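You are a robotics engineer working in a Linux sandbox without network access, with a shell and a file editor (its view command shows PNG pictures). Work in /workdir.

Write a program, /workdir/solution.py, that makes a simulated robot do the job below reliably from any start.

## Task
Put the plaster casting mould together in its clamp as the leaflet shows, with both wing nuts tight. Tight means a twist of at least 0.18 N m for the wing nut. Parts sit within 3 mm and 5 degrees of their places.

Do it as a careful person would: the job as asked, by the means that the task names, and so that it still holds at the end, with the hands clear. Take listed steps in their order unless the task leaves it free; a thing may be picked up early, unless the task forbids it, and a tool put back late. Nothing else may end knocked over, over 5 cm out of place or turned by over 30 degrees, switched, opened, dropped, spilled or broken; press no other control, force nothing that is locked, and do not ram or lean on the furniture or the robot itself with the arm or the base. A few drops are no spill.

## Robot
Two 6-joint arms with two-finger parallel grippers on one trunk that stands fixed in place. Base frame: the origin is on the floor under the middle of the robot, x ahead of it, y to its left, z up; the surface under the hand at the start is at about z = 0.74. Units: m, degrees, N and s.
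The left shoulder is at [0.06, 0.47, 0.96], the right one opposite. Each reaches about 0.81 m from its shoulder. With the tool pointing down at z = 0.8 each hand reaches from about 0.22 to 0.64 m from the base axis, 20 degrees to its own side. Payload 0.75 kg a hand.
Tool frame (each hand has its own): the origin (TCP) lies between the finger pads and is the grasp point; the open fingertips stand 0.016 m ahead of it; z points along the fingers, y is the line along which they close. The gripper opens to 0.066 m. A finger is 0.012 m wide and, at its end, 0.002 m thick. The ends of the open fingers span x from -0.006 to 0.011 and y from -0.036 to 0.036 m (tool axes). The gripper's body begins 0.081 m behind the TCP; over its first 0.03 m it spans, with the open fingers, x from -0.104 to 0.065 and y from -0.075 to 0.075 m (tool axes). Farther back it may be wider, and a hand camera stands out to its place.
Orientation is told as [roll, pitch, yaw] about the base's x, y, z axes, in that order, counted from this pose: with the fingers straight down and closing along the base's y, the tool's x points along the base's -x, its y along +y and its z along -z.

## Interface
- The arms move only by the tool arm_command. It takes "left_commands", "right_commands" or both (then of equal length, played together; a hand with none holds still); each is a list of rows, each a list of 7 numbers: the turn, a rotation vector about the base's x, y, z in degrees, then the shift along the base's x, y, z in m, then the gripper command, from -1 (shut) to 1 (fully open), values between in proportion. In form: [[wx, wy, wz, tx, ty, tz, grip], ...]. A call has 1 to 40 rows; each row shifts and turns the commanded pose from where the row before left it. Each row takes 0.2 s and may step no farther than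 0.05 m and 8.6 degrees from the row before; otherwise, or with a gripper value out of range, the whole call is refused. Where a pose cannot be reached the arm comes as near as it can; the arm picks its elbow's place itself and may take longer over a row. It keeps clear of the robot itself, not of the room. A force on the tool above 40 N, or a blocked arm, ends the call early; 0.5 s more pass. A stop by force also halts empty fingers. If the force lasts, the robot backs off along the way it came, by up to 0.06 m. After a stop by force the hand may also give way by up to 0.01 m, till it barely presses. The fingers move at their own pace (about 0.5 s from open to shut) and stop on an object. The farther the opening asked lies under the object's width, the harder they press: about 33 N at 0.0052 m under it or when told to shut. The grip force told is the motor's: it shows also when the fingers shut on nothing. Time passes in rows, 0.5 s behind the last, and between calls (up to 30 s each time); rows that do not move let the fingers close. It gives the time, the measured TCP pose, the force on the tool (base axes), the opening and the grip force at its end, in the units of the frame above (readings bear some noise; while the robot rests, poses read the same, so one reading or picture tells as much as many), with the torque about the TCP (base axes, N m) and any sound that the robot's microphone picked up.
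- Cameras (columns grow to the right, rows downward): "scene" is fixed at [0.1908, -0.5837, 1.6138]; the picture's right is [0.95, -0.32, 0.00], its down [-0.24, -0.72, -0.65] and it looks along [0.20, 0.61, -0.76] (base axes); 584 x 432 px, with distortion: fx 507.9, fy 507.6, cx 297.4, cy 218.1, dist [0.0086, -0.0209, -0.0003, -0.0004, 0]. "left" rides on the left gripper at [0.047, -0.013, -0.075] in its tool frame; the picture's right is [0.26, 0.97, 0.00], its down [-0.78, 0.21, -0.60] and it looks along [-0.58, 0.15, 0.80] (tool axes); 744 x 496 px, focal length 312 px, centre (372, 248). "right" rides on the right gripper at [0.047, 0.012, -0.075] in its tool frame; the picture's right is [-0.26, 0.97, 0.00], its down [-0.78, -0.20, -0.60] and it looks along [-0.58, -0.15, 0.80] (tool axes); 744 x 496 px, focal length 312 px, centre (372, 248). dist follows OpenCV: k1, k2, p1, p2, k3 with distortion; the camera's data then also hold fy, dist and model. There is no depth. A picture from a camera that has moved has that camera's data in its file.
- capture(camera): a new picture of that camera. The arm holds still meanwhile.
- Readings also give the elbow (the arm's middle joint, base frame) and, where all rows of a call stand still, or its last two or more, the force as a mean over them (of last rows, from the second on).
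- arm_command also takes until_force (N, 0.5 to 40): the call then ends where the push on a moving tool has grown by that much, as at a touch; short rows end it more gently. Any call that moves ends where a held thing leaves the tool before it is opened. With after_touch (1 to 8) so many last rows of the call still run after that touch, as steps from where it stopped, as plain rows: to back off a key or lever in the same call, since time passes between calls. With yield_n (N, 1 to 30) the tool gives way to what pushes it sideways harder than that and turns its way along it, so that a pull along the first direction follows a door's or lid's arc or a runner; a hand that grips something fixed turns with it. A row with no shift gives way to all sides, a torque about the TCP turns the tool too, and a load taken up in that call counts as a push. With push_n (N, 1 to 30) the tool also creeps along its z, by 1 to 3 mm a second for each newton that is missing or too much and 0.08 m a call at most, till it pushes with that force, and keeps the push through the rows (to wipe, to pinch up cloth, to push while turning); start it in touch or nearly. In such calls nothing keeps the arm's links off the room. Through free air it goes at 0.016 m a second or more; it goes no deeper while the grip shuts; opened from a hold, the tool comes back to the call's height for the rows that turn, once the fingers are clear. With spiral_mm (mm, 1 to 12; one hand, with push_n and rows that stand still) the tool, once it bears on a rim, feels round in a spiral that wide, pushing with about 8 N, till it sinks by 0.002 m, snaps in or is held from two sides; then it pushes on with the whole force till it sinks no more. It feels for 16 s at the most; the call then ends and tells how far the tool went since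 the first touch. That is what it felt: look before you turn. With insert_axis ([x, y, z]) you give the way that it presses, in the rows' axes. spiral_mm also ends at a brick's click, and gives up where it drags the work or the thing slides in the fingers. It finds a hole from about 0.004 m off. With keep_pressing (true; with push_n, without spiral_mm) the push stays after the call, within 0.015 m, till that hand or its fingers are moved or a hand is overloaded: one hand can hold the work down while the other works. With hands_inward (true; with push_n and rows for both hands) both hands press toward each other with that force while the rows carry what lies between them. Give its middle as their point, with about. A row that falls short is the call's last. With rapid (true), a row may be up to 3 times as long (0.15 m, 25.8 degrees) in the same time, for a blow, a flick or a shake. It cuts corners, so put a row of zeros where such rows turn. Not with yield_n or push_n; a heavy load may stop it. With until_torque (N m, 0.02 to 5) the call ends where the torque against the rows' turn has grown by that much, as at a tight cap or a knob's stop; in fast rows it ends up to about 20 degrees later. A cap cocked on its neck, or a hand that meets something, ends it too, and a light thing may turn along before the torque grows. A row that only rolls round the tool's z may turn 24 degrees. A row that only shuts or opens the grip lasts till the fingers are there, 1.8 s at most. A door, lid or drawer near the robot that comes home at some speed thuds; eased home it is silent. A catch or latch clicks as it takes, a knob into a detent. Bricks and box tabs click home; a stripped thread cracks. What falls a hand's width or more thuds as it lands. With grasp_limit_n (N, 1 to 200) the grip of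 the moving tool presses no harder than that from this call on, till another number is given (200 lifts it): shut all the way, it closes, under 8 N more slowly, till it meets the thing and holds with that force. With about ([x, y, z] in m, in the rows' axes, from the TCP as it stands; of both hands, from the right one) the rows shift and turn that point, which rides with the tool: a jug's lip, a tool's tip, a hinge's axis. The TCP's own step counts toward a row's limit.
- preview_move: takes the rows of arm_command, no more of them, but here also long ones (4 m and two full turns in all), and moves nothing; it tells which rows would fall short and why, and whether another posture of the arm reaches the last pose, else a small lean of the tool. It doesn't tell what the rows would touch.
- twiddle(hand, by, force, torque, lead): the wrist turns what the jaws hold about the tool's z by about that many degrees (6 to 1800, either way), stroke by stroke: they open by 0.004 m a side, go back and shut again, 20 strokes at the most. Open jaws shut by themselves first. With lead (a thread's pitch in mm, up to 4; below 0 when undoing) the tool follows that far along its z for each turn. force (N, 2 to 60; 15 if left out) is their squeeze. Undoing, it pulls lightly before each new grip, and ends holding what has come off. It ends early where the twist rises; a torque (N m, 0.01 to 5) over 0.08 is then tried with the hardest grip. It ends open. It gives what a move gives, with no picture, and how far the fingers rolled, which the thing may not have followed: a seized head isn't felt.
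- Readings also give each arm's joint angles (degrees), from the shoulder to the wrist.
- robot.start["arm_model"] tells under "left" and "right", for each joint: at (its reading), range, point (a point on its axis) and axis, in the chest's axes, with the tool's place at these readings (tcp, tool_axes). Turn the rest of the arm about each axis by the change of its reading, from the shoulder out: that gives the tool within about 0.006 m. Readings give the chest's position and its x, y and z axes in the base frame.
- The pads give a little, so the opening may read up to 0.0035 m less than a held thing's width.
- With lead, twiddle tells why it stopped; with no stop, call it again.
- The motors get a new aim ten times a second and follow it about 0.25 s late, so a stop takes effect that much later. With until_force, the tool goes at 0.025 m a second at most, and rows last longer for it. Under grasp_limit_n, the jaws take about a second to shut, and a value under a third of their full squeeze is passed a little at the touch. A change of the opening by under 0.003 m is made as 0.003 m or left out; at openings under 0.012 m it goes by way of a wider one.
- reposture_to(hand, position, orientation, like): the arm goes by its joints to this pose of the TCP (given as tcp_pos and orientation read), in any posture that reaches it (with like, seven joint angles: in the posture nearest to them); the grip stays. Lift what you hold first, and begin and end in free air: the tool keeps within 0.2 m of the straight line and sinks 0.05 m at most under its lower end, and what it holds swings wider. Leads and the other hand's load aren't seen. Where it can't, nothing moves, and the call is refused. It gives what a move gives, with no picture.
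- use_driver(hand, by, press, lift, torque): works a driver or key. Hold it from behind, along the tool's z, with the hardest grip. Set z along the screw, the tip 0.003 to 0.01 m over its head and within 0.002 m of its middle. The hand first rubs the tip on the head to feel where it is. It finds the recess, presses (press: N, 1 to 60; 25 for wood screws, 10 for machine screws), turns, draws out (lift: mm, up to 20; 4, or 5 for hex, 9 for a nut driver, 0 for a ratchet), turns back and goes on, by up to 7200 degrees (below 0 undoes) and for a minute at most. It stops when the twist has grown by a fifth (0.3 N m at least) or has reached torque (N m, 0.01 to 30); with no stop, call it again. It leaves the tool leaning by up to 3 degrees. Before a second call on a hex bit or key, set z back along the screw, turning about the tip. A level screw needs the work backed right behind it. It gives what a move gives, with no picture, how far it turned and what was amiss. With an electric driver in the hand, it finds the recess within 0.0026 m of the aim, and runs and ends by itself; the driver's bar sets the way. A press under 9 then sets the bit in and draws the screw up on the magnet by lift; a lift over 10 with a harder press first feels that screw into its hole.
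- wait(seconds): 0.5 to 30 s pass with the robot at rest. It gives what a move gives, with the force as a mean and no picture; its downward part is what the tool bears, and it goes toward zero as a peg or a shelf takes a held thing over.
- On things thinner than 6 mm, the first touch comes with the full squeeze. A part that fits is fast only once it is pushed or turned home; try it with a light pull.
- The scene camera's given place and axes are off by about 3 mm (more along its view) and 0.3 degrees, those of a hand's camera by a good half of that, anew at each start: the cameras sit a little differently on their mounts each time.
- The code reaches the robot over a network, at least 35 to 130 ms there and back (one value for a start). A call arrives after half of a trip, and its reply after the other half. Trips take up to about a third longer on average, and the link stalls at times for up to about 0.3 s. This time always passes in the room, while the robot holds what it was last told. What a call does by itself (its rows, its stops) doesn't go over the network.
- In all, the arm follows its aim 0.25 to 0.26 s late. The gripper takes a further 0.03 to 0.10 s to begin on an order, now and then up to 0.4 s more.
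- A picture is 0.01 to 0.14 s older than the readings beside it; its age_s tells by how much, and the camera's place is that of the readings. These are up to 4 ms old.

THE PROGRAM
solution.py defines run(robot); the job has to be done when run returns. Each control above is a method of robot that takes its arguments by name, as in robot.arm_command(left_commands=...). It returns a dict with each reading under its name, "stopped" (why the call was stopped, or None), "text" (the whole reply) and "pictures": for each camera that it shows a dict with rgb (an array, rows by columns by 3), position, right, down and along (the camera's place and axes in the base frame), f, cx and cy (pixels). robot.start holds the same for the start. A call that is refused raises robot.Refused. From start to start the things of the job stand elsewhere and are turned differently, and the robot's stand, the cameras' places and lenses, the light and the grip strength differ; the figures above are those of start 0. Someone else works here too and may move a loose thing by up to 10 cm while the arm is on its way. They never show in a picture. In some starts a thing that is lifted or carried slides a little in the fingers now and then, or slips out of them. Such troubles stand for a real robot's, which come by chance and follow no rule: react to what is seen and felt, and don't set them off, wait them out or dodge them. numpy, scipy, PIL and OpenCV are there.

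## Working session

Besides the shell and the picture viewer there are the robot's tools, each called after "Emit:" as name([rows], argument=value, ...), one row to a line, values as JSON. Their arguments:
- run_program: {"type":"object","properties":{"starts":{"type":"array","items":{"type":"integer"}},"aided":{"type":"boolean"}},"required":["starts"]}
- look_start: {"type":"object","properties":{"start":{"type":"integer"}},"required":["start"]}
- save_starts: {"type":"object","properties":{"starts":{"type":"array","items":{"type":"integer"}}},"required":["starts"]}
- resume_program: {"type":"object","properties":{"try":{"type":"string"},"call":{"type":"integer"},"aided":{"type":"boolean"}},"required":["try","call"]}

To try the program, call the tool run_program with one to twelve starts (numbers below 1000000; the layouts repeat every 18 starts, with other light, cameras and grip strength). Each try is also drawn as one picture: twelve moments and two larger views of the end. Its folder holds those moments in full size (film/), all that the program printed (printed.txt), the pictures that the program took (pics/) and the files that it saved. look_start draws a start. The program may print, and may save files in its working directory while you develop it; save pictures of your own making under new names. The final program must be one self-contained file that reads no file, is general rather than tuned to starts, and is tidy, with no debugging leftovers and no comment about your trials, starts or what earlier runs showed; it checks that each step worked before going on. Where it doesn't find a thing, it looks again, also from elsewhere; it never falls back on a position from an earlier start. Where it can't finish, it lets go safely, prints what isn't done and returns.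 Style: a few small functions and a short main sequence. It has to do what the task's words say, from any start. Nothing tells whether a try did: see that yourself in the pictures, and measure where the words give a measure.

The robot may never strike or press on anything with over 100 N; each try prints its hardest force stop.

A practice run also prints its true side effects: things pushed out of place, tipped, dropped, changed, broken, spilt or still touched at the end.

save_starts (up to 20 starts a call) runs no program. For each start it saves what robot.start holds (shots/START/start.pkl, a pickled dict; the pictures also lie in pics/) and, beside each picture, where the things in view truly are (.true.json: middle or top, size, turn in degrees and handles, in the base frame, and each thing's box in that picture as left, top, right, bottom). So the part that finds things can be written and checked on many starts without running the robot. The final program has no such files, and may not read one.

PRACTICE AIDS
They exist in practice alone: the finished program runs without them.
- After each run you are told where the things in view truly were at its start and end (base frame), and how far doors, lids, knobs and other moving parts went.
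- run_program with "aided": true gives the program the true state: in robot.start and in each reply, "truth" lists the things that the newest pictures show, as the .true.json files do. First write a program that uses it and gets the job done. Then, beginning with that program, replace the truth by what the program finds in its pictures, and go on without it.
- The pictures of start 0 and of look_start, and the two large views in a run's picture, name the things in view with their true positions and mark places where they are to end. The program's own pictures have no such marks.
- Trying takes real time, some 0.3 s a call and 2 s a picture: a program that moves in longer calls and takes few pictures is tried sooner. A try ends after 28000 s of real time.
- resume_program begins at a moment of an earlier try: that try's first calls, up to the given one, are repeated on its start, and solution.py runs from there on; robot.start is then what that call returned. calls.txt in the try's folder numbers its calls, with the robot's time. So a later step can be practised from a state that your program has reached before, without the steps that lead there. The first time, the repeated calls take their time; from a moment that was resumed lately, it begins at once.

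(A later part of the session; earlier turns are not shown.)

```bash
cd /workdir; cat src/p3_arm.py src/p4_cell.py
```

```text
# ---------------------------------------------------------------- the arms

SHOULDER = {"left": np.array([60, 470, 220]), "right": np.array([60, -470, 220])}
SIGNS = {"left": np.array([-1, 1, 1, -1, 1, -1]), "right": np.ones(6)}
LINKS = [(0, 0, 0), (0, 0, 0), (60, 0, 300), (300, 0, 0), (0, 0, 0), (0, 0, 0)]
JOINT_AXES = "zyyxyx"
UPPER_ARM, FOREARM, HAND, REACH = np.hypot(60, 300), 300, 199.7, 603
LIMITS = np.array([(-120, -80, 20, -165, 12, -165), (120, 68, 165, 165, 120, 165)])
STOPS = np.array([(-175, -104, 18, -174, 5, -174), (175, 69.8, 177, 174, 125.5, 174)])
FRICTION = np.array([0.2, 0.6, 0.15, 0, 0, 0])
WIDEST, TIP = 66, np.array([3.4, 0, 16])
LEVEL = np.array([1, 1, 0.35])


def links(hand, q):
    """The frames of the six joints and of the tool."""
    frames = [shift(*SHOULDER[hand])]
    for link, axis, angle in zip(LINKS, JOINT_AXES, SIGNS[hand] * q - [0, 0, 90, 0, 0, 0]):
        frames.append(frames[-1] @ shift(*link) @ turn(axis, angle))
    return frames[1:] + [frames[-1] @ turn("y", 90) @ shift(z=HAND)]


def wrist(hand, T):
    return T[..., :3, 3] - HAND * T[..., :3, 2] - SHOULDER[hand]


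def joints(hand, T):
    """The joint angles for one tool pose or for many."""
    w = wrist(hand, T)
    d = np.minimum(norm(w, axis=-1), UPPER_ARM + FOREARM - 0.5)
    swing, rise = np.arctan2(w[..., 1], w[..., 0]), np.arctan2(w[..., 2], norm(w[..., :2], axis=-1))
    upper, lower = (np.arccos((a * a + d * d - b * b) / (2 * a * d)) for a, b in ((UPPER_ARM, FOREARM), (FOREARM, UPPER_ARM)))
    shoulder, pitch = np.arctan2(300, 60) - rise - upper, lower - rise
    x = np.stack([np.cos(swing) * np.cos(pitch), np.sin(swing) * np.cos(pitch), -np.sin(pitch)], -1)
    y = np.stack([-np.sin(swing), np.cos(swing), 0 * swing], -1)
    M = np.stack([x, y, np.cross(x, y)], -2) @ T[..., :3, :3]
    angles = [swing, shoulder, pitch + np.pi / 2 - shoulder, np.arctan2(M[..., 1, 2], -M[..., 2, 2]),
              np.arccos(M[..., 0, 2].clip(-1, 1)), np.arctan2(M[..., 0, 1], -M[..., 0, 0])]
    return SIGNS[hand] * np.degrees(np.stack(angles, -1))


def between(A, B, steps):
    """Poses along the straight way from A to B."""
    return [A @ twist(untwist(inv(A) @ B) * (k + 1) / steps) for k in range(steps)]


class Linkage(Frame):
    """Where the joint readings put the tool; its states are the errors of those readings."""

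    def __init__(self, belief, hand):
        super().__init__(belief)
        self.hand, self.q = hand, None
        belief.restart(self.i, np.array([1, 1, 2, 2, 2, 2.5]))

    def frames(self):
        return links(self.hand, self.q + self.belief.mean[self.i])

    def pose(self):
        return self.frames()[-1]

    def sway(self):
        sway = np.zeros((6, STATES))
        columns = [adjoint(T)[:, 3 + "xyz".index(axis)] for T, axis in zip(self.frames(), JOINT_AXES)]
        sway[:, self.i] = np.array(columns).T * SIGNS[self.hand]
        return sway


class Arm:
    """Moves one tool to true poses, making up for friction and for the errors of the readings."""

    def __init__(self, robot, belief, hand):
        self.robot, self.hand, self.load = robot, hand, None
        self.linkage = Linkage(belief, hand)
        self.tool = Frame(belief).put(np.eye(4), FIRM, self.linkage)
        self.fingers = Thing(belief, "fingers").put(np.eye(4), FIRM, self.tool)
        self.read(robot.start)
        self.mount = inv(links(hand, self.linkage.q)[-1]) @ camera_pose(robot.start["pictures"][hand])
        self.camera = Frame(belief).put(self.mount, loose(1.8, 0.2), self.tool)
        self.command, self.heading, self.opening, self.in_step = self.linkage.q, np.zeros(6), WIDEST, False
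        self.seen_at = np.zeros(6)

    def read(self, reply):
        T = shift(*(1000 * np.array(reply[self.hand + "_tcp_pos"]) - [0, 0, TABLE_HEIGHT]))
        roll, pitch, yaw = reply[self.hand + "_orientation"]
        self.linkage.q = joints(self.hand, T @ turn("z", yaw) @ turn("y", pitch) @ turn("x", roll) @ DOWN)
        self.width, self.reply = 1000 * reply[self.hand + "_gripper_width"], reply
        self.fingers.shape = fingers(round(self.width, 1))

    def aim(self, T):
        """The joint readings at which the tool truly is at T."""
        return joints(self.hand, T @ inv(self.tool.local())) - self.linkage.belief.mean[self.linkage.i]

    def true(self, q):
        return links(self.hand, q + self.linkage.belief.mean[self.linkage.i])[-1] @ self.tool.local()

    def reaches(self, T):
        q = self.aim(T)
        return (norm(wrist(self.hand, T), axis=-1) <= REACH + 0.5) & ((q > LIMITS[0]) & (q < LIMITS[1])).all(-1)

    def body(self, T, opening):
        """The hand at T and the forearm behind it, as shapes with their poses."""
        return [(gripper(round(opening), self.hand), T), (FOREARM_SHAPE, links(self.hand, joints(self.hand, T))[2])]

    def viewpoint(self, point, distance, tilt, roll=0, swing=0):
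        """The tool pose from which the camera sees a point, clear of the fingers."""
        return (shift(*point) @ turn("z", swing + bearing(point - SHOULDER[self.hand])) @ turn("y", -tilt)
                @ turn("z", roll) @ DOWN @ shift(*-carry(self.mount, distance * unit(np.array([0, -0.4, 1])))))

    def within_reach(self, T):
        """T, drawn level toward the shoulder as far as needed."""
        w = wrist(self.hand, T)
        excess = max(0, norm(w[:2]) - np.sqrt(max(0, (REACH - 2) ** 2 - w[2] ** 2)))
        return shift(*(-excess * unit(w[:2]))) @ T

    def rows(self, goal, pace):
        """Rows that take the command to the joint angles goal."""
        for count in range(1, 400):
            poses = [links(self.hand, q)[-1] for q in np.linspace(self.command, goal, count + 1)]
            steps = np.array([np.r_[untwist(B @ inv(A))[3:], (B - A)[:3, 3] / 1000] for A, B in zip(poses, poses[1:])])
            roll_only = np.allclose(goal[:5], self.command[:5])
            if (norm(steps[:, :3], axis=1).max() <= pace * (23 if roll_only else 8.4)
                    and norm(steps[:, 3:], axis=1).max() <= pace * 0.048):
                break
        self.command = goal
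        return [[*map(float, step), self.opening * 2 / WIDEST - 1] for step in steps]

    def send(self, rows, **options):
        for k in range(0, len(rows), 40):
            self.read(self.robot.arm_command(**{self.hand + "_commands": rows[k:k + 40]}, **options))
            if self.reply["stopped"] or "push_n" in options or np.abs(self.command - self.linkage.q).max() > 8 and k + 40 >= len(rows):
                self.command, self.heading, self.in_step = self.linkage.q, np.zeros(6), False
                return False
        return True

    def follow(self, path, pace=0.8):
        """Pass through a list of joint readings; a joint that turns back first takes up its friction."""
        rows, at = [], self.linkage.q
        sag = self.command - at - FRICTION * self.heading
        for q in path:
            self.heading = np.where(np.abs(q - at) > 0.08, np.sign(q - at), self.heading)
            rows += self.rows((q + sag + FRICTION * self.heading).clip(*STOPS), pace)
            at = q
        return self.send(rows)

    def slide(self, *goals):
        """Go straight from pose to pose; a push that the hand exerts is kept."""
        poses = [self.tool.pose(), *goals]
        return self.follow([self.aim(T) for A, B in zip(poses, goals) for T in between(A, B, int(1 + norm((B - A)[:3, 3]) // 8))])

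    def miss(self, goal, points):
        """How far points of the tool are from where goal has them; height counts less."""
        return (carry(goal, points) - carry(self.tool.pose(), points)) * LEVEL

    def correct(self, goal, points):
        """One step toward goal; the wrist does the fine part."""
        step = self.aim(goal) - self.linkage.q
        step[:3] *= np.abs(step[:3]) > (0.25, 0.15, 0.4)
        slope = lever(carry(self.tool.pose(), points)) @ self.linkage.sway()[:, self.linkage.i]
        slope = (slope * LEVEL[:, None]).reshape(-1, 6)
        left, own = self.miss(goal, points).ravel() - slope @ step, slope[:, 3:]
        step[3:] += np.linalg.solve(own.T @ own + 0.2 * len(points) * np.eye(3), own.T @ left).clip(-1.5, 1.5)
        self.follow([self.linkage.q + step * [1, 1, 1, 0.75, 0.75, 0.75]])

    def settle(self, goal, points, tolerance):
        """Go straight to a pose and correct till the points are in place; gives whether they came near."""
        self.slide(goal)
        for k in range(8):
            miss = norm(self.miss(goal, points), axis=1).max()
            if miss < tolerance * (1 + k / 10) or k == 7 or self.reply["stopped"]:
                return miss < 2 * tolerance
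            self.correct(goal, points)

    def grip(self, opening):
        self.opening = float(opening)
        self.send(self.rows(self.command, 1) * 2)

    def synchronise(self):
        """In free air, make the robot's commanded pose known again after a stop."""
        if not self.in_step:
            self.command, self.heading, self.in_step = self.linkage.q, np.zeros(6), True
            with suppress(self.robot.Refused):
                self.read(self.robot.reposture_to(
                    hand=self.hand, position=self.reply[self.hand + "_tcp_pos"],
                    orientation=self.reply[self.hand + "_orientation"], like=self.reply[self.hand + "_joint angles"]))


# ---------------------------------------------------------------- looking and moving about

KINDS = ["clamp", "leaflet", "foot", "collar", "bar", "side", "side", "side", "side", "nut", "nut"]
PARKED = np.array([65, -20, 105, 0, 95, 0])
PLAY = {"foot": flat(0.7, 0.5), "side": flat(0.4, 0.4), "collar": flat(0.5, 0.4),
        "bar": np.array([0.7, 0.7, 0.2, 0.2, 0.2, 0.4]), "nut": np.array([0.15, 0.15, 0.4, 0.2, 0.2, 6])}
SLIP = np.array([1, 0.3, 1, 1, 1.5, 1])


class Cell:
    """The robot and everything that it knows of its table."""

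    def __init__(self, robot):
        self.robot, self.belief = robot, Belief()
        self.things = [Thing(self.belief, kind) for kind in KINDS]
        self.clamp, self.foot, self.parts = self.things[0], self.things[2], self.things[2:]
        self.margin, self.reserved = 5, []
        self.arms = [Arm(robot, self.belief, hand) for hand in SHOULDER]
        self.scene = Frame(self.belief).put(camera_pose(robot.start["pictures"]["scene"]), loose(3, 0.3))

    def capture(self, arm):
        if arm is None:
            return View(self.robot.capture(camera="scene")["pictures"]["scene"], self.scene, self.things)
        picture = self.robot.capture(camera=arm.hand)["pictures"][arm.hand]
        arm.linkage.q = joints(arm.hand, camera_pose(picture) @ inv(arm.mount))
        if np.abs(arm.linkage.q - arm.seen_at).max() > 0.05:
            arm.tool.put(np.eye(4), loose(0.7, 0.15), arm.linkage)
            arm.linkage.drift(np.full(6, 0.06))
        arm.seen_at = arm.linkage.q
        return View(picture, arm.camera, self.things + [a.fingers for a in self.arms])

    def other(self, arm):
        return self.arms[arm is self.arms[0]]

    def look(self, arm=None, seek=()):
        """Take a picture and bring what is known up to date; search it for lost things of the kinds in seek."""
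        view = self.capture(arm)
        if arm and not arm.load:
            measure(view, arm.fingers)
        for thing in sorted(view.known(), key=lambda t: t.parent is not None and not t.seat):
            if thing.kind in ("leaflet", "fingers"):
                continue
            if thing.seat:
                thing.rattle(PLAY[thing.kind])
            elif thing.parent is None and thing is not self.clamp:
                thing.drift(flat(1.5, 1.5))
            thing.score = measure(view, thing)
            if thing.seat and thing.kind == "nut" and arm and (thing.score or 1) < 0.7:
                measure_from([view], thing, [thing.local() @ turn("z", a) for a in range(0, 180, 15)], PLAY["nut"])
            if thing.score is not None and thing.parent is None and thing is not self.clamp:
                thing.lost = thing.score < TRUSTED
        moved = {t.kind for t in self.things if t.lost and t.score is not None}
        for kind in sorted(moved | set(seek), key=KINDS.index):
            search(view, [t for t in self.things if t.kind == kind and t.lost])
        return view

    def obstacles(self, but=()):
        held = [arm.load for arm in self.arms]
        return self.reserved + [(t.shape, t.pose()) for t in self.things
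                                if t.anchor is not None and t not in held and t not in but]

    def room(self, arm, T, obstacles):
        """The least distance of the hand, with what it holds, from the obstacles."""
        moving = arm.body(T, max(arm.width, arm.opening))
        if arm.load:
            moving.append((arm.load.shape, T @ arm.load.local()))
        return min(clearance(*body, *obstacle) for body in moving for obstacle in obstacles + [TABLE_TOP])

    def way(self, arm, goal, level):
        """Joint readings that lead up to a level, across and down to goal."""
        legs = []
        for T in (arm.tool.pose(), goal):
            rise = max(0, level - T[2, 3])
            legs.append([arm.aim(T)] + [arm.aim(arm.within_reach(shift(z=z) @ T)).clip(*STOPS)
                                        for z in np.linspace(0, rise, 2 + int(rise // 25))[1:] if rise])
        a, b = legs[0][-1], legs[1][-1]
        count = 2 + int((np.abs(b - a) / [3.5, 3.5, 5, 7, 7, 7]).max())
        return legs[0][1:] + list(np.linspace(a, b, count))[1:] + legs[1][-2::-1]

    def travel(self, arm, goal, margin=22):
        """Go to a pose by the lowest way that is clear, or else by the clearest."""
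        arm.synchronise()
        other = self.other(arm)
        obstacles, ends = self.obstacles() + other.body(other.tool.pose(), other.opening), [arm.tool.pose(), goal]
        tight = [self.room(arm, T, obstacles) - 2 for T in ends]

        def spare(q):
            T = arm.true(q)
            needed = min(margin, *(room + 0.1 * norm(untwist(inv(E) @ T)) for room, E in zip(tight, ends)))
            return self.room(arm, T, obstacles) - needed

        best = -np.inf, None
        for level in (0, 90, 130, 170, 210, 250, 290, 340):
            path = self.way(arm, goal, level)
            least = min(0, *map(spare, path))
            best = max(best, (least - level / 200, path), key=lambda b: b[0])
            if least == 0:
                break
        path, careful = best[1], 0
        while careful < len(path) and self.room(arm, arm.true(path[-1 - careful]), obstacles) < margin + 5:
            careful += 1
        split = len(path) - careful
        for part, pace in ((path[:split], 0.65 if arm.load else 0.9), (path[split:], 0.25)):
            if not arm.follow(part, pace):
                raise Trouble("the arm was stopped on its way")

    def park(self, but=None):
        for arm in self.arms:
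            if arm is not but and np.abs(arm.linkage.q - PARKED).max() > 5:
                self.travel(arm, arm.true(PARKED))

    def look_at(self, arm, point, distance, roll=0, tilt=0, seek=()):
        """Look at a point from above, or as nearly so as the arm reaches."""
        self.park(but=arm)
        for lean in range(tilt, 70, 5):
            T = arm.viewpoint(point, distance, lean, roll)
            if arm.reaches(T) and self.room(arm, T, self.obstacles()) > 25:
                self.travel(arm, T)
                return self.look(arm, seek)
        return None

    def watch(self, arm, thing, pose, tools):
        """Bring the other hand's camera to where it best sees a thing at a pose while arm works at these tool poses."""
        watcher, points = self.other(arm), carry(pose, thing.shape.points[::7])
        obstacles = self.obstacles(but=[thing]) + [body for T in tools for body in arm.body(T, arm.opening)]
        best, watcher.opening = (np.inf, None), WIDEST
        for distance, tilt, swing in product((230, 270, 320, 380), (25, 40, 55), (-30, -15, 0, 15, 30)):
            T = watcher.viewpoint(carry(pose, thing.shape.centre) * [1, 1, 0.8], distance, tilt, swing=swing)
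            cost = distance / 100 + ((tilt - 40) / 25) ** 2 + (swing / 50) ** 2
            if cost < best[0] and watcher.reaches(T) and self.room(watcher, T, obstacles) > 28:
                eye = (T @ watcher.mount)[:3, 3]
                hidden = cast(obstacles, eye, unit(points - eye))[0] < norm(points - eye, axis=1) - 2
                best = min(best, (cost + 4 * hidden.mean(), T), key=lambda b: b[0])
        if best[1] is not None:
            self.travel(watcher, best[1])

    def nearest_arm(self, point):
        return min(self.arms, key=lambda arm: norm(SHOULDER[arm.hand] - point))

    def find(self, things):
        """Look for lost things: with the scene camera, then with the hands all over the table."""
        kinds = {thing.kind for thing in things}
        spots = [thing.middle() for thing in things if thing.lost and thing.anchor is not None]
        spots += [np.array([x, y, 0]) for y in (-150, -400, 100, 350, 550) for x in (400, 620)]
        if any(thing.lost for thing in things):
            self.park()
            self.look(seek=kinds)
        for spot in spots:
            if any(thing.lost for thing in things):
                self.look_at(self.nearest_arm(spot), spot, 330, seek=kinds)

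    def survey(self):
        """Find the clamp, calibrate both arms on it, and find the parts."""
        self.park()
        self.look(seek=KINDS)
        self.find([self.clamp])
        if self.clamp.lost:
            raise Trouble("the clamp was not found")
        for arm in self.arms:
            good = 0
            for distance, roll, tilt in ((380, 0, 0), (320, 50, 0), (300, -50, 20), (350, 90, 0), (330, -20, 10)):
                if good < 3 and self.look_at(arm, self.clamp.pose()[:3, 3], distance, roll, tilt, seek=KINDS):
                    good += (self.clamp.score or 0) >= TRUSTED
        self.find(self.parts)
```

```bash
cd /workdir; cat src/p5_plan.py src/p6_handle.py
```

```text
# ---------------------------------------------------------------- choosing grasps

BACK_OFF, REGRASP, DEAD_END, SHORTLIST = 45, 2.5, 40, 40
Pinch = namedtuple("Pinch", "place direction width opening cost slant lean past", defaults=(0, 0, 0, 0))
PINCHES = {
    "foot": [Pinch((0, 0, 15), a, 42, 62, past=5) for a in range(0, 180, 15)],
    "side": [Pinch((0, 37, z), 0, 15, 36, cost, slant=40, lean=20) for z, cost in ((53, 0), (58, 1.5))],
    "collar": [Pinch(carry(turn("z", a), np.array([0, 43, 8.5])), a, 24, 44, slant=30) for a in range(0, 360, 90)],
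    "bar": [Pinch((0, y, 3), 90, 50, 66, (y / 30) ** 2, slant=16) for y in range(-60, 61, 15)]
    + [Pinch((x, 0, 3), 90, 10, 24, cost=5, lean=20) for x in (-20, 20)],
    "nut": [Pinch((0, 0, 7), 0, 38, 58, slant=20, lean=15, past=5)]
    + [Pinch((0, 0, 2.5), a, 19, 52, cost=2, lean=10, past=7) for a in range(60, 121, 5)]
    + [Pinch((0, y, 10), 90, 4, 22, cost=3, slant=24, lean=10, past=5) for y in (-17, 17)],
}


class Grasp:
    """The tool tilts about the line of the jaws. To reach far it may also slant or lean; the part then gives way."""

    def __init__(self, pinch, flip, tilt, slant, lean):
        self.width, self.tilt, self.slant, self.lean = pinch.width, tilt, slant, lean
        self.opening = min(WIDEST, round(pinch.opening + (abs(slant) + abs(lean)) * (pinch.width > 10) / 2))
        x, y, z = pinch.place
        z = max(z, 2.5 + self.opening / 2 * abs(np.sin(np.radians(lean)))) + 5.5 * abs(np.sin(np.radians(tilt)))
        self.at = shift(x, y, z) @ turn("z", pinch.direction + flip)
        self.firm = slant == 0 and abs(lean) <= 5 and pinch.width > 5
        self.cost = pinch.cost + (tilt / 30) ** 2 + abs(slant) / 4 + abs(lean) / 3
        self.past = pinch.past * np.sin(np.radians(tilt))  # Tilted fingers reach past the middle of a round part.
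        self.pose = self.skewed(1)

    def skewed(self, share):
        return (self.at @ turn("z", share * self.slant) @ shift(x=-self.past)
                @ turn("x", share * self.lean) @ turn("y", self.tilt) @ DOWN @ shift(*-TIP))


@lru_cache(None)
def grasps(kind):
    return [Grasp(pinch, *angles) for pinch in PINCHES[kind] for angles in product(
        (0, 180), range(-55, 56, 5), np.unique(np.linspace(-pinch.slant, pinch.slant, 9)), range(-pinch.lean, pinch.lean + 1, 5))]


class Target:
    """Where a part may go, the cost of going there, and how high above it a part that misses would land."""

    def __init__(self, local, cost, step=None, base=None):
        self.local, self.cost, self.step, self.base = local, cost, step, base
        self.rim, self.outward = (step.rim, step.outward) if step else (0, 0)

    def pose(self, height=0, outward=0):
        return shift(z=height) @ (self.base.pose() if self.base else np.eye(4)) @ self.local @ shift(y=outward)

    def above(self):
        return self.pose(self.rim + 16, 2 * self.outward)


def strain(arm, tools, above):
    """What it costs an arm to work at these tool poses and at those above them; infinite if it can't."""
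    q = arm.aim(tools)
    stretch = np.maximum(*(norm(wrist(arm.hand, T), axis=-1) for T in (tools, above)))
    fine = (stretch < REACH - 2) & ((q > LIMITS[0]) & (q < LIMITS[1])).all(-1)
    cost = (np.maximum(0, stretch - 575) / 20) ** 2 + (q[..., 3] / 90) ** 2 + (q[..., 5] / 130) ** 4 + (20 / q[..., 4]) ** 2
    return np.where(fine, cost, np.inf)


def take_costs(arm, poses, grasp):
    return strain(arm, poses @ grasp, shift(z=20) @ poses @ grasp)


def put_costs(arm, targets, tools):
    """For each target and each of these grasps, the cost of putting the part there."""
    poses, above = (np.array(column)[:, None] @ tools for column in zip(*((t.pose(), t.above()) for t in targets)))
    return strain(arm, poses, above) + [[t.cost] for t in targets]


def fits(cell, arm, thing, T, opening):
    """Whether the opened hand has room at T and on its way there."""
    obstacles = cell.obstacles(but=[thing]) + [TABLE_TOP]
    return all(clearance(*body, *obstacle) > cell.margin for back in (5, BACK_OFF)
               for body in arm.body(T @ shift(z=-back), opening) for obstacle in obstacles)


def can_take(cell, arm, thing, grasp):
    return (clearance(gripper(grasp.opening - 5, arm.hand), grasp.pose, thing.shape, np.eye(4)) > -0.1
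            and fits(cell, arm, thing, thing.pose() @ grasp.pose, grasp.opening))


def let_go(width):
    return min(WIDEST, round(width + 12))


def cheapest(table, allowed, count=1):
    """The indices of the lowest finite entries of a table that are allowed."""
    order = np.argsort(table, None)[:min(15 * SHORTLIST, np.isfinite(table).sum())]
    return list(islice((i for i in zip(*np.unravel_index(order, table.shape)) if allowed(*i)), count))


def free_spots(cell, thing, seats):
    """Targets on the table; the best are those from which a part can be taken to a seat with a new grasp."""
    firm = [g for g in grasps(thing.kind) if g.firm]
    table = np.array([put_costs(arm, seats, np.array([g.pose for g in firm])) + [g.cost for g in firm] for arm in cell.arms])
    endings = cheapest(table, lambda a, s, g: fits(
        cell, cell.arms[a], thing, seats[s].pose() @ firm[g].pose, let_go(firm[g].width)), SHORTLIST)
    poses = np.array([shift(x, y) @ turn("z", yaw) @ shift(*-thing.shape.centre[:2]) for x in range(320, 620, 55)
                      for y in range(-400, 401, 50) for yaw in range(0, SYMMETRY[thing.kind], 30)])
    onward = np.min([np.full(len(poses), DEAD_END)] + [
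        table[a, s, g] + take_costs(cell.arms[a], poses, firm[g].pose) for a, s, g in endings], 0)
    obstacles = cell.obstacles(but=[thing])
    return [Target(T, REGRASP + cost) for T, cost in zip(poses, onward)
            if carry(T, thing.shape.sole)[:, 0].min() > 280
            and all(clearance(thing.shape, T, *obstacle) >= 30 for obstacle in obstacles)]


def best_target(cell, arm, thing, tool, width, targets):
    """The cheapest target for a part in this grasp, with its cost."""
    table = put_costs(arm, targets, tool[None])[:, 0] if targets else np.zeros(0)
    for (t,) in cheapest(table, lambda t: fits(cell, arm, thing, targets[t].pose() @ tool, let_go(width))):
        return table[t], targets[t]
    return np.inf, None


Move = namedtuple("Move", "cost thing arm grasp targets", defaults=(np.inf, None, None, None, None))


def access(cell, thing):
    """The least cost of taking a part at all."""
    options = grasps(thing.kind)
    table = np.array([take_costs(arm, thing.pose(), np.array([g.pose for g in options])) + [g.cost for g in options]
                      for arm in cell.arms])
    return min([np.inf] + [table[i] for i in cheapest(table, lambda a, g: can_take(cell, cell.arms[a], thing, options[g]))])


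def best_move(cell, thing, targets):
    """The cheapest way to take a part to one of the targets."""
    best, seating = Move(), any(t.step for t in targets)
    usable = [g for g in grasps(thing.kind) if g.firm or not seating]
    tools = np.array([g.pose for g in usable])
    for arm in cell.arms if targets else ():
        taking = take_costs(arm, thing.pose(), tools) + [g.cost for g in usable]
        least = taking + (put_costs(arm, targets, tools).min(0) if seating else min(t.cost for t in targets))
        for (g,) in cheapest(least, lambda g: can_take(cell, arm, thing, usable[g]), SHORTLIST):
            if least[g] < best.cost:
                cost = taking[g] + best_target(cell, arm, thing, tools[g], usable[g].width, targets)[0]
                best = Move(cost, thing, arm, usable[g], targets) if cost < best.cost else best
    return best


def plan(cell, things, seats):
    """The best next move of one of the things: to a seat, or to a spot where it can be grasped better."""
    for cell.margin in (5, 3, 1):
        moves = [best_move(cell, thing, seats) for thing in things]
        if min(move.cost for move in moves) > REGRASP + 2:
            moves += [best_move(cell, thing, free_spots(cell, thing, seats)) for thing in things]
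        best = min(moves, key=lambda move: move.cost)
        if best.cost < DEAD_END:
            return best
    raise Trouble(f"the {things[0].kind} is out of reach")


# ---------------------------------------------------------------- picking and placing

COLLAR_Z = FOOT_FLOOR + SIDE_HEIGHT - RECESS
BAR_Z = BOARD_TOP + COLLAR_Z + COLLAR_HEIGHT
THREAD_Z = ROD_TOP - 7.2
Step = namedtuple("Step", "name kind pose rim outward leans", defaults=(0, (0,)))
STEPS = [
    Step("foot", "foot", shift(z=BOARD_TOP), RECESS),
    Step("back side", "side", shift(z=FOOT_FLOOR) @ turn("z", -90), RECESS, 5, leans=range(0, 16, 3)),
    Step("left side", "side", shift(z=FOOT_FLOOR), RECESS, 5),
    Step("right side", "side", shift(z=FOOT_FLOOR) @ turn("z", 180), RECESS, 5),
    Step("front side", "side", shift(z=FOOT_FLOOR) @ turn("z", 90), RECESS, 6),
    Step("collar", "collar", shift(z=COLLAR_Z), RECESS),
    Step("bar", "bar", shift(z=BAR_Z), ROD_TOP - BAR_Z),
    Step("left wing nut", "nut", shift(0, ROD_Y, THREAD_Z), ROD_TOP - THREAD_Z),
    Step("right wing nut", "nut", shift(0, -ROD_Y, THREAD_Z), ROD_TOP - THREAD_Z),
]
MOULD = Shape(square(56, 56, BOARD_TOP, BAR_Z, PLASTER), box(-25, 25, -103, 103, BAR_Z, BAR_Z + BAR_HEIGHT), step=5)
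FINGERTIPS = TIP + [[0, 10, 0], [0, -10, 0]]


def seats(cell, step):
    """The poses in which a part may go into its place. The sides and the collar go by the foot."""
    base = cell.foot if step.kind in ("side", "collar") else cell.clamp
    heel = shift(*SHAPES[step.kind].sole[0])
    return [Target(step.pose @ turn("z", yaw) @ heel @ turn("x", lean) @ inv(heel), lean / 2, step, base)
            for yaw in range(0, 360, 15 if step.kind == "nut" else SYMMETRY[step.kind]) for lean in step.leans]


def seated(cell, step):
    """The part that is in a step's place, if any."""
    return next((thing for thing in cell.parts if thing.seat is step), None)


def next_step(cell, thing):
    return next(step for step in STEPS if step.kind == thing.kind and not seated(cell, step))


def upright(T):
    """The nearest pose that stands on the table."""
    return shift(*T[:2, 3]) @ turn("z", bearing([T[0, 0] + T[1, 1], T[1, 0] - T[0, 1]]))


def offsets(thing, pose):
    """How far the corners of a part's sole lie from where they would be at a pose."""
    return carry(thing.pose(), thing.shape.sole) - carry(pose, thing.shape.sole)


def check_hold(cell, arm, watched=False, poses=()):
    """See how the part lies in the hand, with the other hand's camera too if it watches; it may have slid."""
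    thing = arm.load
    if arm.width < 0.8:
        arm.load, thing.lost = None, True
        thing.put(upright(thing.pose()), flat(20, 20))
        raise Trouble(f"the {thing.kind} is not in the hand")
    fingertips = inv(thing.local()) @ shift(*TIP)
    thing.drift(SLIP / 2, fingertips)
    views = [cell.look(eye) for eye in [arm] + [cell.other(arm)] * watched]
    if poses or min(agreement(view, thing) or 1 for view in views) < 0.65:
        down = -arm.tool.pose()[2, :3]
        slid = [shift(*(TIP + way * down)) @ turn("y", angle) @ inv(fingertips) for way in (0, 4, 8, 12) for angle in (0, -6, 6)]
        measure_from(views, thing, slid + list(poses), loose(2, 2.5))


def pick(cell, move):
    """Take a part and lift it."""
    arm, thing, grasp = move.arm, move.thing, move.grasp
    cell.park(but=arm)
    arm.opening, thing.origin = grasp.opening, thing.pose()
    cell.travel(arm, arm.within_reach(thing.origin @ grasp.pose @ shift(z=-BACK_OFF)))
    for back, tolerance in ((22, 2.5), (0, 1.5)):
        cell.look(arm)
        if thing.lost or norm(offsets(thing, thing.origin), axis=1).max() > 15:
            raise Trouble(f"the {thing.kind} is not where it was")
        if not arm.settle(arm.within_reach(thing.pose() @ grasp.pose @ shift(z=-back)), FINGERTIPS, tolerance):
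            arm.slide(arm.within_reach(arm.tool.pose() @ shift(z=-BACK_OFF)))
            raise Trouble(f"the fingers did not get to the {thing.kind}")
    arm.grip(0)
    arm.load = thing.put(inv(arm.tool.pose()) @ thing.pose(), loose(2, 2), arm.tool)
    arm.slide(arm.within_reach(shift(z=25) @ arm.tool.pose()))
    check_hold(cell, arm, poses=[] if grasp.firm else [inv(grasp.skewed(share)) for share in (0.5, 0)])


def insert(cell, arm, target):
    """Bring the held part down into its place.

    A side is drawn in against the foot's boss, which centres it. The bar and the nuts may feel for the rods.
    """
    thing, rim, outward = arm.load, target.rim, target.outward

    def tool(height, outward=0):
        return target.pose(height, outward) @ inv(thing.local())

    def height():
        check_hold(cell, arm, watched=bool(target.step))
        return offsets(thing, target.pose())[:, 2].mean()

    for _ in range(6):
        for lift, tolerance in ((9, 2.5), (5, 1.1 if target.step and not outward else 2)):
            height()
            arm.settle(tool(rim + lift, outward), carry(thing.local(), thing.shape.sole), tolerance)
        hovering = arm.command
        arm.slide(tool(rim + 2, outward), tool(rim + 1, -outward / 2), tool(rim - 5, -outward / 2))
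        if not target.step:
            return
        now = height()
        if now > max(1.5, rim - 6):
            circle = [turn("z", a) @ [2.5, 0, -2 - a / 60, 0] for a in range(0, 361, 45)]
            arm.slide(tool(now + 2), *[shift(*v[:3]) @ tool(now, -outward / 4) for v in circle], tool(now - 8))
            now = height()
        if now > rim - 2.5 and thing.kind in ("bar", "nut"):
            arm.send(arm.rows(arm.command, 1) * 2, push_n=5, spiral_mm=4, insert_axis=[0, 0, -1])
            now = height()
        if 2.5 < now < rim - 2.5:
            arm.slide(tool(-5))
            now = height()
        if now <= 2.5:
            return
        arm.send(arm.rows(hovering, 0.3))
        arm.slide(shift(z=8) @ arm.tool.pose())
        arm.synchronise()
    raise Trouble(f"the {thing.kind} does not go into its place")


def check_seat(cell, arm, thing, target):
    """See with both cameras that a part has stayed in its seat; if not, it counts as loose again."""
    scores = []
    for eye in (arm, cell.other(arm)):
        view = cell.look(eye)
        scores += [] if thing.score is None else [thing.score]
    if max(scores, default=1) < TRUSTED:
        seat = thing.pose()
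        thing.lost = (measure(view, thing.put(seat, loose(4, 5))) or 0) < TRUSTED
        if thing.lost or norm(offsets(thing, seat), axis=1).max() > 3:
            thing.seat = None
        else:
            thing.put(target.step.pose, PLAY[thing.kind], target.base)


def place(cell, arm, target):
    """Put the held part down at a target, draw back and see where it is."""
    thing, step = arm.load, target.step
    down, above = (T @ inv(thing.local()) for T in (target.pose(), target.above()))
    cell.travel(arm, arm.within_reach(above))
    if step:
        cell.watch(arm, thing, target.pose(), [down, above, down @ shift(z=-BACK_OFF)])
    insert(cell, arm, target)
    arm.grip(let_go(arm.width))
    arm.load = None
    if step:
        thing.put(step.pose, PLAY[thing.kind], target.base).seat = step
    else:
        thing.put(upright(thing.pose()), flat(2, 2))
    arm.slide(arm.within_reach(arm.tool.pose() @ shift(z=-BACK_OFF)))
    if step:
        check_seat(cell, arm, thing, target)
    else:
        cell.look(arm)


def target_for_load(cell, arm, targets):
    """The best target for the way that a part really lies in the hand, if any."""
    for cell.margin in (4, 2, 0, -3):
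        target = best_target(cell, arm, arm.load, inv(arm.load.local()), arm.width, targets)[1]
        if target:
            return target
    return None


def set_down(cell):
    """Put whatever is held on a free spot of the table, or else back where it came from."""
    for arm in cell.arms:
        if arm.load:
            spots = free_spots(cell, arm.load, seats(cell, next_step(cell, arm.load)))
            place(cell, arm, target_for_load(cell, arm, spots) or Target(arm.load.origin, 0))


def carry_out(cell, move):
    """Pick a part and put it at one of the move's targets, or else on the table."""
    try:
        pick(cell, move)
        target = target_for_load(cell, move.arm, move.targets)
        if target:
            place(cell, move.arm, target)
        set_down(cell)
    except Trouble as trouble:
        print(f"Trying again, since {trouble}.")
        with suppress(Trouble):
            set_down(cell)


def hemmed_in(cell, thing):
    """Whether the finished mould would make a part much harder to take."""
    cell.margin = 5
    now, cell.reserved = access(cell, thing), [(MOULD, cell.clamp.pose())]
    later, cell.reserved = access(cell, thing), []
    return later > now + 2 * REGRASP


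def fetch_early(cell):
    """Bring out the parts that the finished mould would hem in."""
    for thing, _ in product(cell.parts[1:], range(3)):
        if not thing.lost and hemmed_in(cell, thing):
            move = best_move(cell, thing, free_spots(cell, thing, seats(cell, next_step(cell, thing))))
            if move.cost < DEAD_END:
                carry_out(cell, move)
                cell.find([thing])


def assemble(cell, step):
    """Do one step of the leaflet."""
    for _ in range(10):
        if seated(cell, step):
            return
        parts = [thing for thing in cell.things if thing.kind == step.kind and not thing.seat]
        if all(thing.lost for thing in parts):
            cell.find(parts)
        if all(thing.lost for thing in parts):
            raise Trouble(f"the {step.kind} was not found")
        carry_out(cell, plan(cell, [thing for thing in parts if not thing.lost], seats(cell, step)))
    raise Trouble(f"the {step.name} could not be put in place")
```

```bash
cd /workdir; cat src/p7_nuts.py src/p8_main.py; cat build.py; cat dev/tail.py dev/full.py dev/e10.py dev/lib.py dev/ed.py dev/ev.py dev/show.py
```

```text
# ---------------------------------------------------------------- the wing nuts

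PITCH, PUSHING, PASSING = 1.25, 22, 52
PIVOT = np.array([[0, 0, TIP[2]]])
LAST_ROLL, BACKLASH = 165, 35
NEARLY_DOWN, SNUG, TIGHT = 1.5, 0.3, 0.55


class Spanner:
    """Turns a wing nut by pushing on its wings with both fingertips, which works with a tilted hand too."""

    def __init__(self, cell, nut):
        self.cell, self.nut = cell, nut
        for self.tilt, self.arm in product(range(4, 50, 3), cell.arms):
            if np.isfinite(strain(self.arm, self.pose(), self.pose(raised=True))):
                break
        else:
            raise Trouble(f"the {nut.seat.name} is out of reach")
        cell.park(but=self.arm)
        self.arm.opening = PASSING
        cell.travel(self.arm, self.pose(raised=True))
        cell.look(self.arm)

    def pose(self, roll=0, raised=False):
        point = self.nut.pose()[:3, 3] + [0, 0, 6 + self.tilt / 12 + raised * (20 + 0.4 * self.tilt)]
        return (shift(*point) @ turn("z", bearing(point - SHOULDER[self.arm.hand])) @ turn("y", -self.tilt) @ DOWN
                @ turn("z", roll) @ shift(*-PIVOT[0]))

    def roll(self):
        return SIGNS[self.arm.hand][5] * self.arm.linkage.q[5]

    def roll_to(self, roll, **options):
        goal = np.r_[self.arm.command[:5], SIGNS[self.arm.hand][5] * roll]
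        self.arm.send(self.arm.rows(goal, 1), **options)

    def torque(self):
        return -self.arm.tool.pose()[:3, 2] @ self.arm.reply[self.arm.hand + "_torque"]

    def gap(self):
        """How high the nut stands above the bar."""
        return self.nut.local()[2, 3] - BAR_Z - BAR_HEIGHT

    def engage(self):
        """Set the fingertips between the wings; gives the roll at which they will meet them."""
        wings = bearing(inv(self.pose())[:3, :3] @ self.nut.pose()[:3, 1]) - 90
        first = (wings + 90 + LAST_ROLL - 5) % 180 - LAST_ROLL + 5
        self.roll_to(first)
        self.arm.settle(self.pose(first), PIVOT, 1.3)
        self.arm.grip(PUSHING)
        return first + BACKLASH

    def release(self, met):
        """Rise clear of the wings and see where the nut has got to."""
        turned = max(0, self.roll() - met)
        self.nut.put(self.nut.local() @ turn("z", -turned) @ shift(z=-PITCH * turned / 360), PLAY["nut"], self.cell.clamp)
        self.arm.opening = PASSING
        self.arm.slide(self.pose(self.roll() - 8, raised=True))
        self.arm.synchronise()
        self.cell.look(self.arm)

    def run_down(self):
        """Spin the nut down till it almost touches the bar; any further, it would tip the bar."""
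        for _ in range(24):
            if self.gap() < NEARLY_DOWN + 0.15:
                return
            met = self.engage()
            self.roll_to(min(LAST_ROLL, met + 360 * (self.gap() - NEARLY_DOWN) / PITCH), until_torque=SNUG)
            self.release(met)
        raise Trouble(f"the {self.nut.seat.name} does not run down its thread")

    def tighten(self, torque):
        """Turn in small steps till the nut holds out against a torque."""
        for _ in range(10):
            met, held = self.engage(), False
            for roll in np.arange(met - 5, LAST_ROLL, 10):
                self.roll_to(roll, until_torque=2 * TIGHT)
                held = self.torque() > torque or "torque" in (self.arm.reply["stopped"] or "")
                if held:
                    break
            self.release(met)
            if held and self.gap() < NEARLY_DOWN:
                return
        raise Trouble(f"the {self.nut.seat.name} does not get tight")


def fasten(cell):
    """Run both nuts down, then tighten them in turn, so that the bar stays level."""
    left, right = (seated(cell, step) for step in STEPS[-2:])
    for nut in (left, right):
        Spanner(cell, nut).run_down()
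    for nut, torque in ((right, SNUG), (left, TIGHT), (right, TIGHT), (left, TIGHT)):
        Spanner(cell, nut).tighten(torque)


# ---------------------------------------------------------------- the job

def withdraw(cell):
    """Put down whatever is held and take both hands out of the way."""
    for action in (set_down, Cell.park):
        try:
            action(cell)
        except Trouble as trouble:
            print(f"While withdrawing, {trouble}.")


def run(robot):
    cell = Cell(robot)
    try:
        cell.survey()
        fetch_early(cell)
        for step in STEPS:
            assemble(cell, step)
        fasten(cell)
        print("The mould is together and both wing nuts are tight.")
    except Trouble as trouble:
        missing = [step.name for step in STEPS if not seated(cell, step)]
        print(f"Stopped: {trouble}. Not done: {', '.join(missing + ['tightening'])}.")
    withdraw(cell)
import sys,glob
parts=[open(f).read() for f in sorted(glob.glob('/workdir/src/p*.py'))]
if len(sys.argv)>1: parts+=[open('/workdir/dev/tail.py').read()]+[open('/workdir/dev/'+a).read() for a in sys.argv[1:]]
src=''.join(parts); compile(src,'solution.py','exec'); open('/workdir/solution.py','w').write(src); print(src.count('\n'),'lines')

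# ======== development only
import pickle, time, os, sys, traceback
np.set_printoptions(linewidth=200, suppress=True, precision=1)
DBG = dict(n=0, calls=0, cell=None, t0=time.time(), truth=None)
def frames_of(c): return c.things + [f for a in c.arms for f in (a.linkage, a.tool, a.fingers, a.camera)] + [c.scene]
def snapshot(c):
    F = frames_of(c); ix = lambda f: None if f is None else F.index(f)
    enc = lambda v: ('frame', ix(v)) if isinstance(v, Frame) else ('step', v.name) if isinstance(v, Step) else v
    keep = lambda o, skip: {k: enc(v) for k, v in vars(o).items() if k not in skip}
    return dict(mean=c.belief.mean.copy(), cov=c.belief.cov.copy(), frames=[keep(f, ('belief', 'shape')) for f in F],
                arms=[keep(a, ('robot', 'reply', 'view')) for a in c.arms])
def restore(c, s):
    F = frames_of(c); dec = lambda v: F[v[1]] if isinstance(v, tuple) and len(v) == 2 and isinstance(v[0], str) and v[0] == 'frame' else next(x for x in STEPS if v[1].startswith(x.name)) if isinstance(v, tuple) and len(v) == 2 and isinstance(v[0], str) and v[0] == 'step' else v
    c.belief.mean, c.belief.cov = s['mean'].copy(), s['cov'].copy()
    for o, d in list(zip(F, s['frames'])) + list(zip(c.arms, s['arms'])): vars(o).update({k: dec(v) for k, v in d.items()})
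    for a in c.arms: a.fingers.shape = fingers(round(a.width, 1))
def say(*a): print('[%d %.0fs]' % (DBG['calls'], DBG.get('time', 0)), *a, flush=True)
def mark(name):
    pickle.dump(snapshot(DBG['cell']), open('mark_%d.pkl' % DBG['calls'], 'wb')); say('MARK', name)
class Spy:
    def __init__(s, r): s.r, s.start, s.Refused = r, r.start, getattr(r, 'Refused', Exception)
    def __getattr__(s, name):
        def call(**k):
            DBG['calls'] += 1; out = getattr(s.r, name)(**k)
            if 'time_s' in out: DBG['time'] = out['time_s']
            if out.get('truth'): DBG['truth'] = out['truth']
            if name == 'capture': DBG['pic'] = out['pictures'][k['camera']]
            else:
                if out.get('stopped'): say('STOPPED', out['stopped'])
                for l in out['text'].split('\n'):
                    if any(w in l.lower() for w in ('sound', 'short', 'heard')): say('TEXT', l[:200])
            return out
        return call
_look = Cell.look
def look_dbg(self, arm=None, seek=()):
    before = snapshot(self); t = time.process_time()
    pre = arm and arm.camera.pose()
    view = _look(self, arm, seek); DBG['n'] += 1
    pickle.dump(dict(pic=DBG['pic'], before=before, after=snapshot(self), hand=arm and arm.hand, seek=list(seek), truth=DBG['truth']), open('look_%03d.pkl' % DBG['n'], 'wb'))
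    say('look', DBG['n'], arm.hand if arm else 'scene', ' '.join('%s%s' % (t.kind[:2], '?' if t.lost else '') + ('%.0f' % (t.score * 100) if t.score is not None else '') for t in self.things if t.score is not None or t.lost),
        '' if not arm else 'jump %s' % untwist(inv(pre) @ arm.camera.pose()), '%.1fs' % (time.process_time() - t))
    return view
Cell.look = look_dbg
def start_cell(robot, resume=None, calls=0):
    robot = Spy(robot); DBG['calls'] = calls
    if resume: robot.start = pickle.load(open('/workdir/shots/0/start.pkl', 'rb'))
    c = DBG['cell'] = Cell(robot)
    if resume:
        restore(c, pickle.load(open(resume, 'rb')))
        for a in c.arms: a.reply = robot.r.start
    return c
def trace(owner, name, show):
    f = owner[name] if isinstance(owner, dict) else getattr(owner, name)
    def g(*a, **k):
        c0 = DBG['calls']; t = time.process_time(); out = f(*a, **k)
        try: msg = show(out, DBG['calls'] - c0, time.process_time() - t, *a, **k)
        except Exception as e: msg = 'trace error %r' % e
        if msg: say(msg)
        return out
    if isinstance(owner, dict): owner[name] = g
    else: setattr(owner, name, g)
def gdesc(g): return 't%d s%d l%d w%d' % (g.tilt, g.slant, g.lean, g.width)
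G_ = globals()
trace(G_, 'plan', lambda m, n, t, *a: 'PLAN %s at %s %s %s cost %.1f %s margin %d %.1fs' % (m.thing.kind, m.thing.middle(), m.arm.hand, gdesc(m.grasp), m.cost, 'seat' if m.targets[0].step else 'SPOT', a[0].margin, t))
trace(G_, 'pick', lambda ok, n, t, c, m: 'PICK %s %s %s w %.1f' % (m.thing.kind, m.arm.hand, gdesc(m.grasp), m.arm.width) + (' in hand %s score %.2f' % (untwist(m.thing.local() @ m.grasp.pose), m.thing.score or -1)))
trace(Arm, 'settle', lambda o, n, t, a, goal, pts, tol: '  settle %d calls miss %s max %.1f q %s' % (n, (a.miss(goal, pts) / LEVEL).mean(0), norm(a.miss(goal, pts), axis=1).max(), a.linkage.q.round()))
def held(ok, n, t, c, a, watched=False, poses=()):
    th = a.load; T = DBG.get('target'); tr = [np.array(x['centre']) * 1000 - [0, 0, 740] - th.middle() for x in DBG['truth'] or [] if th.kind in x['name']]
    return '  held w %.1f sc %s %s' % (a.width, th.score, untwist(th.local() @ DOWN)) + (' off %s rot %s' % (offsets(th, T.pose()).mean(0), untwist(th.pose() @ inv(T.pose()))[3:]) if T else '') + (' err %s' % -min(tr, key=norm) if tr else '')
trace(G_, 'check_hold', held)
def truth_of(*names): return [(round(x['centre'][2] * 1000 - 740), x['yaw'], x['tilt']) for x in DBG['truth'] or [] if any(n in x['name'] for n in names)]
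trace(Spanner, '__init__', lambda o, n, t, s, c, nut: 'SPANNER %s %s tilt %d gap %.2f' % (nut.seat.name, s.arm.hand, s.tilt, s.gap()))
trace(Spanner, 'release', lambda o, n, t, s, met: 'REL met %.0f gap %.2f yaw %.0f %s' % (met, s.gap(), bearing(s.nut.local()[:, 0]) % 180, truth_of('nut', 'bar')))
trace(Spanner, 'roll_to', lambda o, n, t, s, *a, **k: s.arm.width < 40 and 'roll %.0f T %.2f w %.1f lag %s' % (s.roll(), s.torque(), s.arm.width, (s.arm.command - s.arm.linkage.q).round(1)))
_place = place
def place(cell, arm, target):
    DBG['target'] = target; th = arm.load; say('PLACE', th.kind, target.step.name if target.step else 'spot', untwist(target.local), 'cost %.1f' % target.cost); _place(cell, arm, target)
    say('PLACED', th.kind, 'off', untwist(inv(target.pose()) @ th.pose()), 'score %.2f' % (th.score or -1), 'UNSEATED' * bool(target.step and not th.seat)); mark('placed'); DBG['target'] = None
_run = run
trace(Cell, '__init__', lambda o, n, t, c, r: DBG.update(cell=c))
trace(Cell, 'survey', lambda o, n, t, c: mark('surveyed'))
trace(Spanner, 'run_down', lambda o, n, t, s: mark('down'))
def run(robot):
    try: _run(Spy(robot))
    except Exception: print(traceback.format_exc())
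    mark('end'); say('real %.0f cpu %.0f' % (time.time() - DBG['t0'], time.process_time()))
def run(robot):
    c=start_cell(robot,'/workdir/runs/017_start0/mark_379.pkl',379)
    c.arms[1].in_step=False
    fasten(c); c.park(); mark('end')
import sys,os,glob,pickle,json,time
os.environ.setdefault('OMP_NUM_THREADS','1'); os.environ.setdefault('OPENBLAS_NUM_THREADS','1')
for f in sorted(glob.glob('/workdir/src/p*.py')): exec(compile(open(f).read(),f,'exec'))
np.set_printoptions(linewidth=200,suppress=True,precision=2)
sys.path.insert(0,'/workdir')
from mont import mont
def draw(view,z=1,things=None):
    im=cv2.resize(np.ascontiguousarray(view.rgb[:,:,::-1]).astype(np.uint8),None,fx=z,fy=z,interpolation=cv2.INTER_CUBIC)
    for t in things or view.known():
        o=Outline(view,t,2000); off,sure=o.match(1.5)
        for p,a,b in zip(o.pixels,off,sure): cv2.circle(im,tuple(((p+.5)*z-.5).round().astype(int)),1 if z>1 else 0,(255,0,0) if abs(a)<1.5 and b>.15 else (0,0,255),-1)
    return im
def truths(s):
    out={}
    for f in sorted(glob.glob(f'/workdir/shots/{s}/pics/*.true.json')):
        for x in json.load(open(f))['things']: out[(x['name'],tuple(x['centre']))]=x
    return [(x['name'].split()[-1],x['centre'][0]*1000,x['centre'][1]*1000,x['yaw']) for x in out.values()]
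exec(compile(open('/workdir/dev/tail.py').read(),'tail.py','exec'))
if not os.environ.get("LOUD"): say=lambda *a:0
def rundir(r):
    r=str(r).split('.'); return glob.glob('/workdir/runs/%03d_start%s'%(int(r[0]),r[1] if len(r)>1 else '*'))[0]
class Replay:
    Refused=KeyError
    def __init__(s): s.start=pickle.load(open('/workdir/shots/0/start.pkl','rb')); s.pic=None
    def capture(s,camera): return {'pictures':{camera:s.pic}}
def load(r,n,when='after'):
    d=pickle.load(open(rundir(r)+'/look_%03d.pkl'%n,'rb')); R=Replay(); R.pic=d['pic']; c=Cell(R); restore(c,d[when])
    arm={a.hand:a for a in c.arms}.get(d['hand'])
    v=View(d['pic'],arm.camera if arm else c.scene,c.things+([a.fingers for a in c.arms] if arm else []))
    return c,arm,v,d
def sub(p,*pairs):
    p='/workdir/'+p; s=open(p).read()
    for a,b in pairs:
        assert s.count(a)==1,(p,a,s.count(a)); s=s.replace(a,b)
    open(p,'w').write(s)
def cut(p,a,b,new):
    p='/workdir/'+p; s=open(p).read(); i=s.index(a); j=s.index(b,i) if b else len(s); open(p,'w').write(s[:i]+new+s[j:])
import sys,glob,re
# compact events per run: ev.py RUN[.START]
r=sys.argv[1].split('.')
for d in sorted(glob.glob('/workdir/runs/%03d_start%s'%(int(r[0]),r[1] if len(r)>1 else '*'))):
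    try: L=open(d+'/printed.txt').read().split('\n')
    except OSError: continue
    out=[]; hs=[]; rel=0; last=''
    for l in L:
        m=re.match(r'\[(\d+) (\d+)s\] +(.*)',l)
        if not m:
            if l.strip(): out.append('\n  !! '+l.strip()[:150]+'\n ')
            continue
        t=re.sub(r'\s+',' ',m[3]).replace('[ ','[').replace(' ]',']')
        if t.startswith('look'): last=t.split()[1]
        elif t.startswith('PICK'): p=t.split(); hs=[]; out.append('| %s#%s %s %s %s'%(m[1],last,p[1],p[2][0],'/'.join(x for x in p[3:7] if x not in('s0','l0'))))
        elif t.startswith('held'):
            o=re.search(r'off \[(.*?)\]',t)
            if o: hs.append('%.0f'%float(o[1].split()[2]))
        elif t.startswith('PLACED'): out.append('(%s)%s'%(','.join(hs[2:]),' UNSEATED'*('UNSEATED' in t))); hs=[]
        elif t.startswith('PLACE'): out.append('*' if 'spot' in t else ''); hs=[]
        elif t.startswith('STOPPED') and 'left the tool' not in t: out.append('[%s STOP %s]'%(m[1],re.sub(r'STOPPED stopped in row \d+ |; the comm.*|the |\(.*?\)','',t)[:60]))
        elif t.startswith('TEXT'): out.append('[%s %s]'%(m[1],t[5:70]))
        elif t.startswith('SPANNER'): p=t.split(); out.append('| %s %s-nut %s t%s g%s:'%(m[1],p[1][0],p[4][0],p[6],p[8]))
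        elif t.startswith('REL'): out.append(t.split()[4][:-1])
        elif t.startswith('MARK surv'): out.append('survey %s'%m[1])
        elif t.startswith('real'): out.append(t)
    print('==',d.split('/')[-1],' '.join(x for x in out if x))
from lib import *
# show.py run n,n,n [cols] [zoom x0 y0 x1 y1] [raw]
a=sys.argv[1:]; raw='raw' in a; a=[x for x in a if x!='raw']; ims=[]
for n in a[1].split(','):
    r,n=n.split(':') if ':' in n else (a[0],n)
    c,arm,v,d=load(r,int(n)); z=int(a[3]) if len(a)>3 else 1
    im=cv2.resize(np.ascontiguousarray(v.rgb[:,:,::-1]).astype(np.uint8),None,fx=z,fy=z,interpolation=cv2.INTER_CUBIC) if raw else draw(v,z)
    im=cv2.copyMakeBorder(im,0,496*z-im.shape[0],0,744*z-im.shape[1],0)
    if len(a)>4: x0,y0,x1,y1=[int(k)*z for k in a[4:8]]; im=im[y0:y1,x0:x1].copy()
    cv2.putText(im,'%s:%s'%(r,n),(5,im.shape[0]-8),0,0.7,(255,0,255),2); ims.append(im)
mont(ims,int(a[2]) if len(a)>2 else 2)
```

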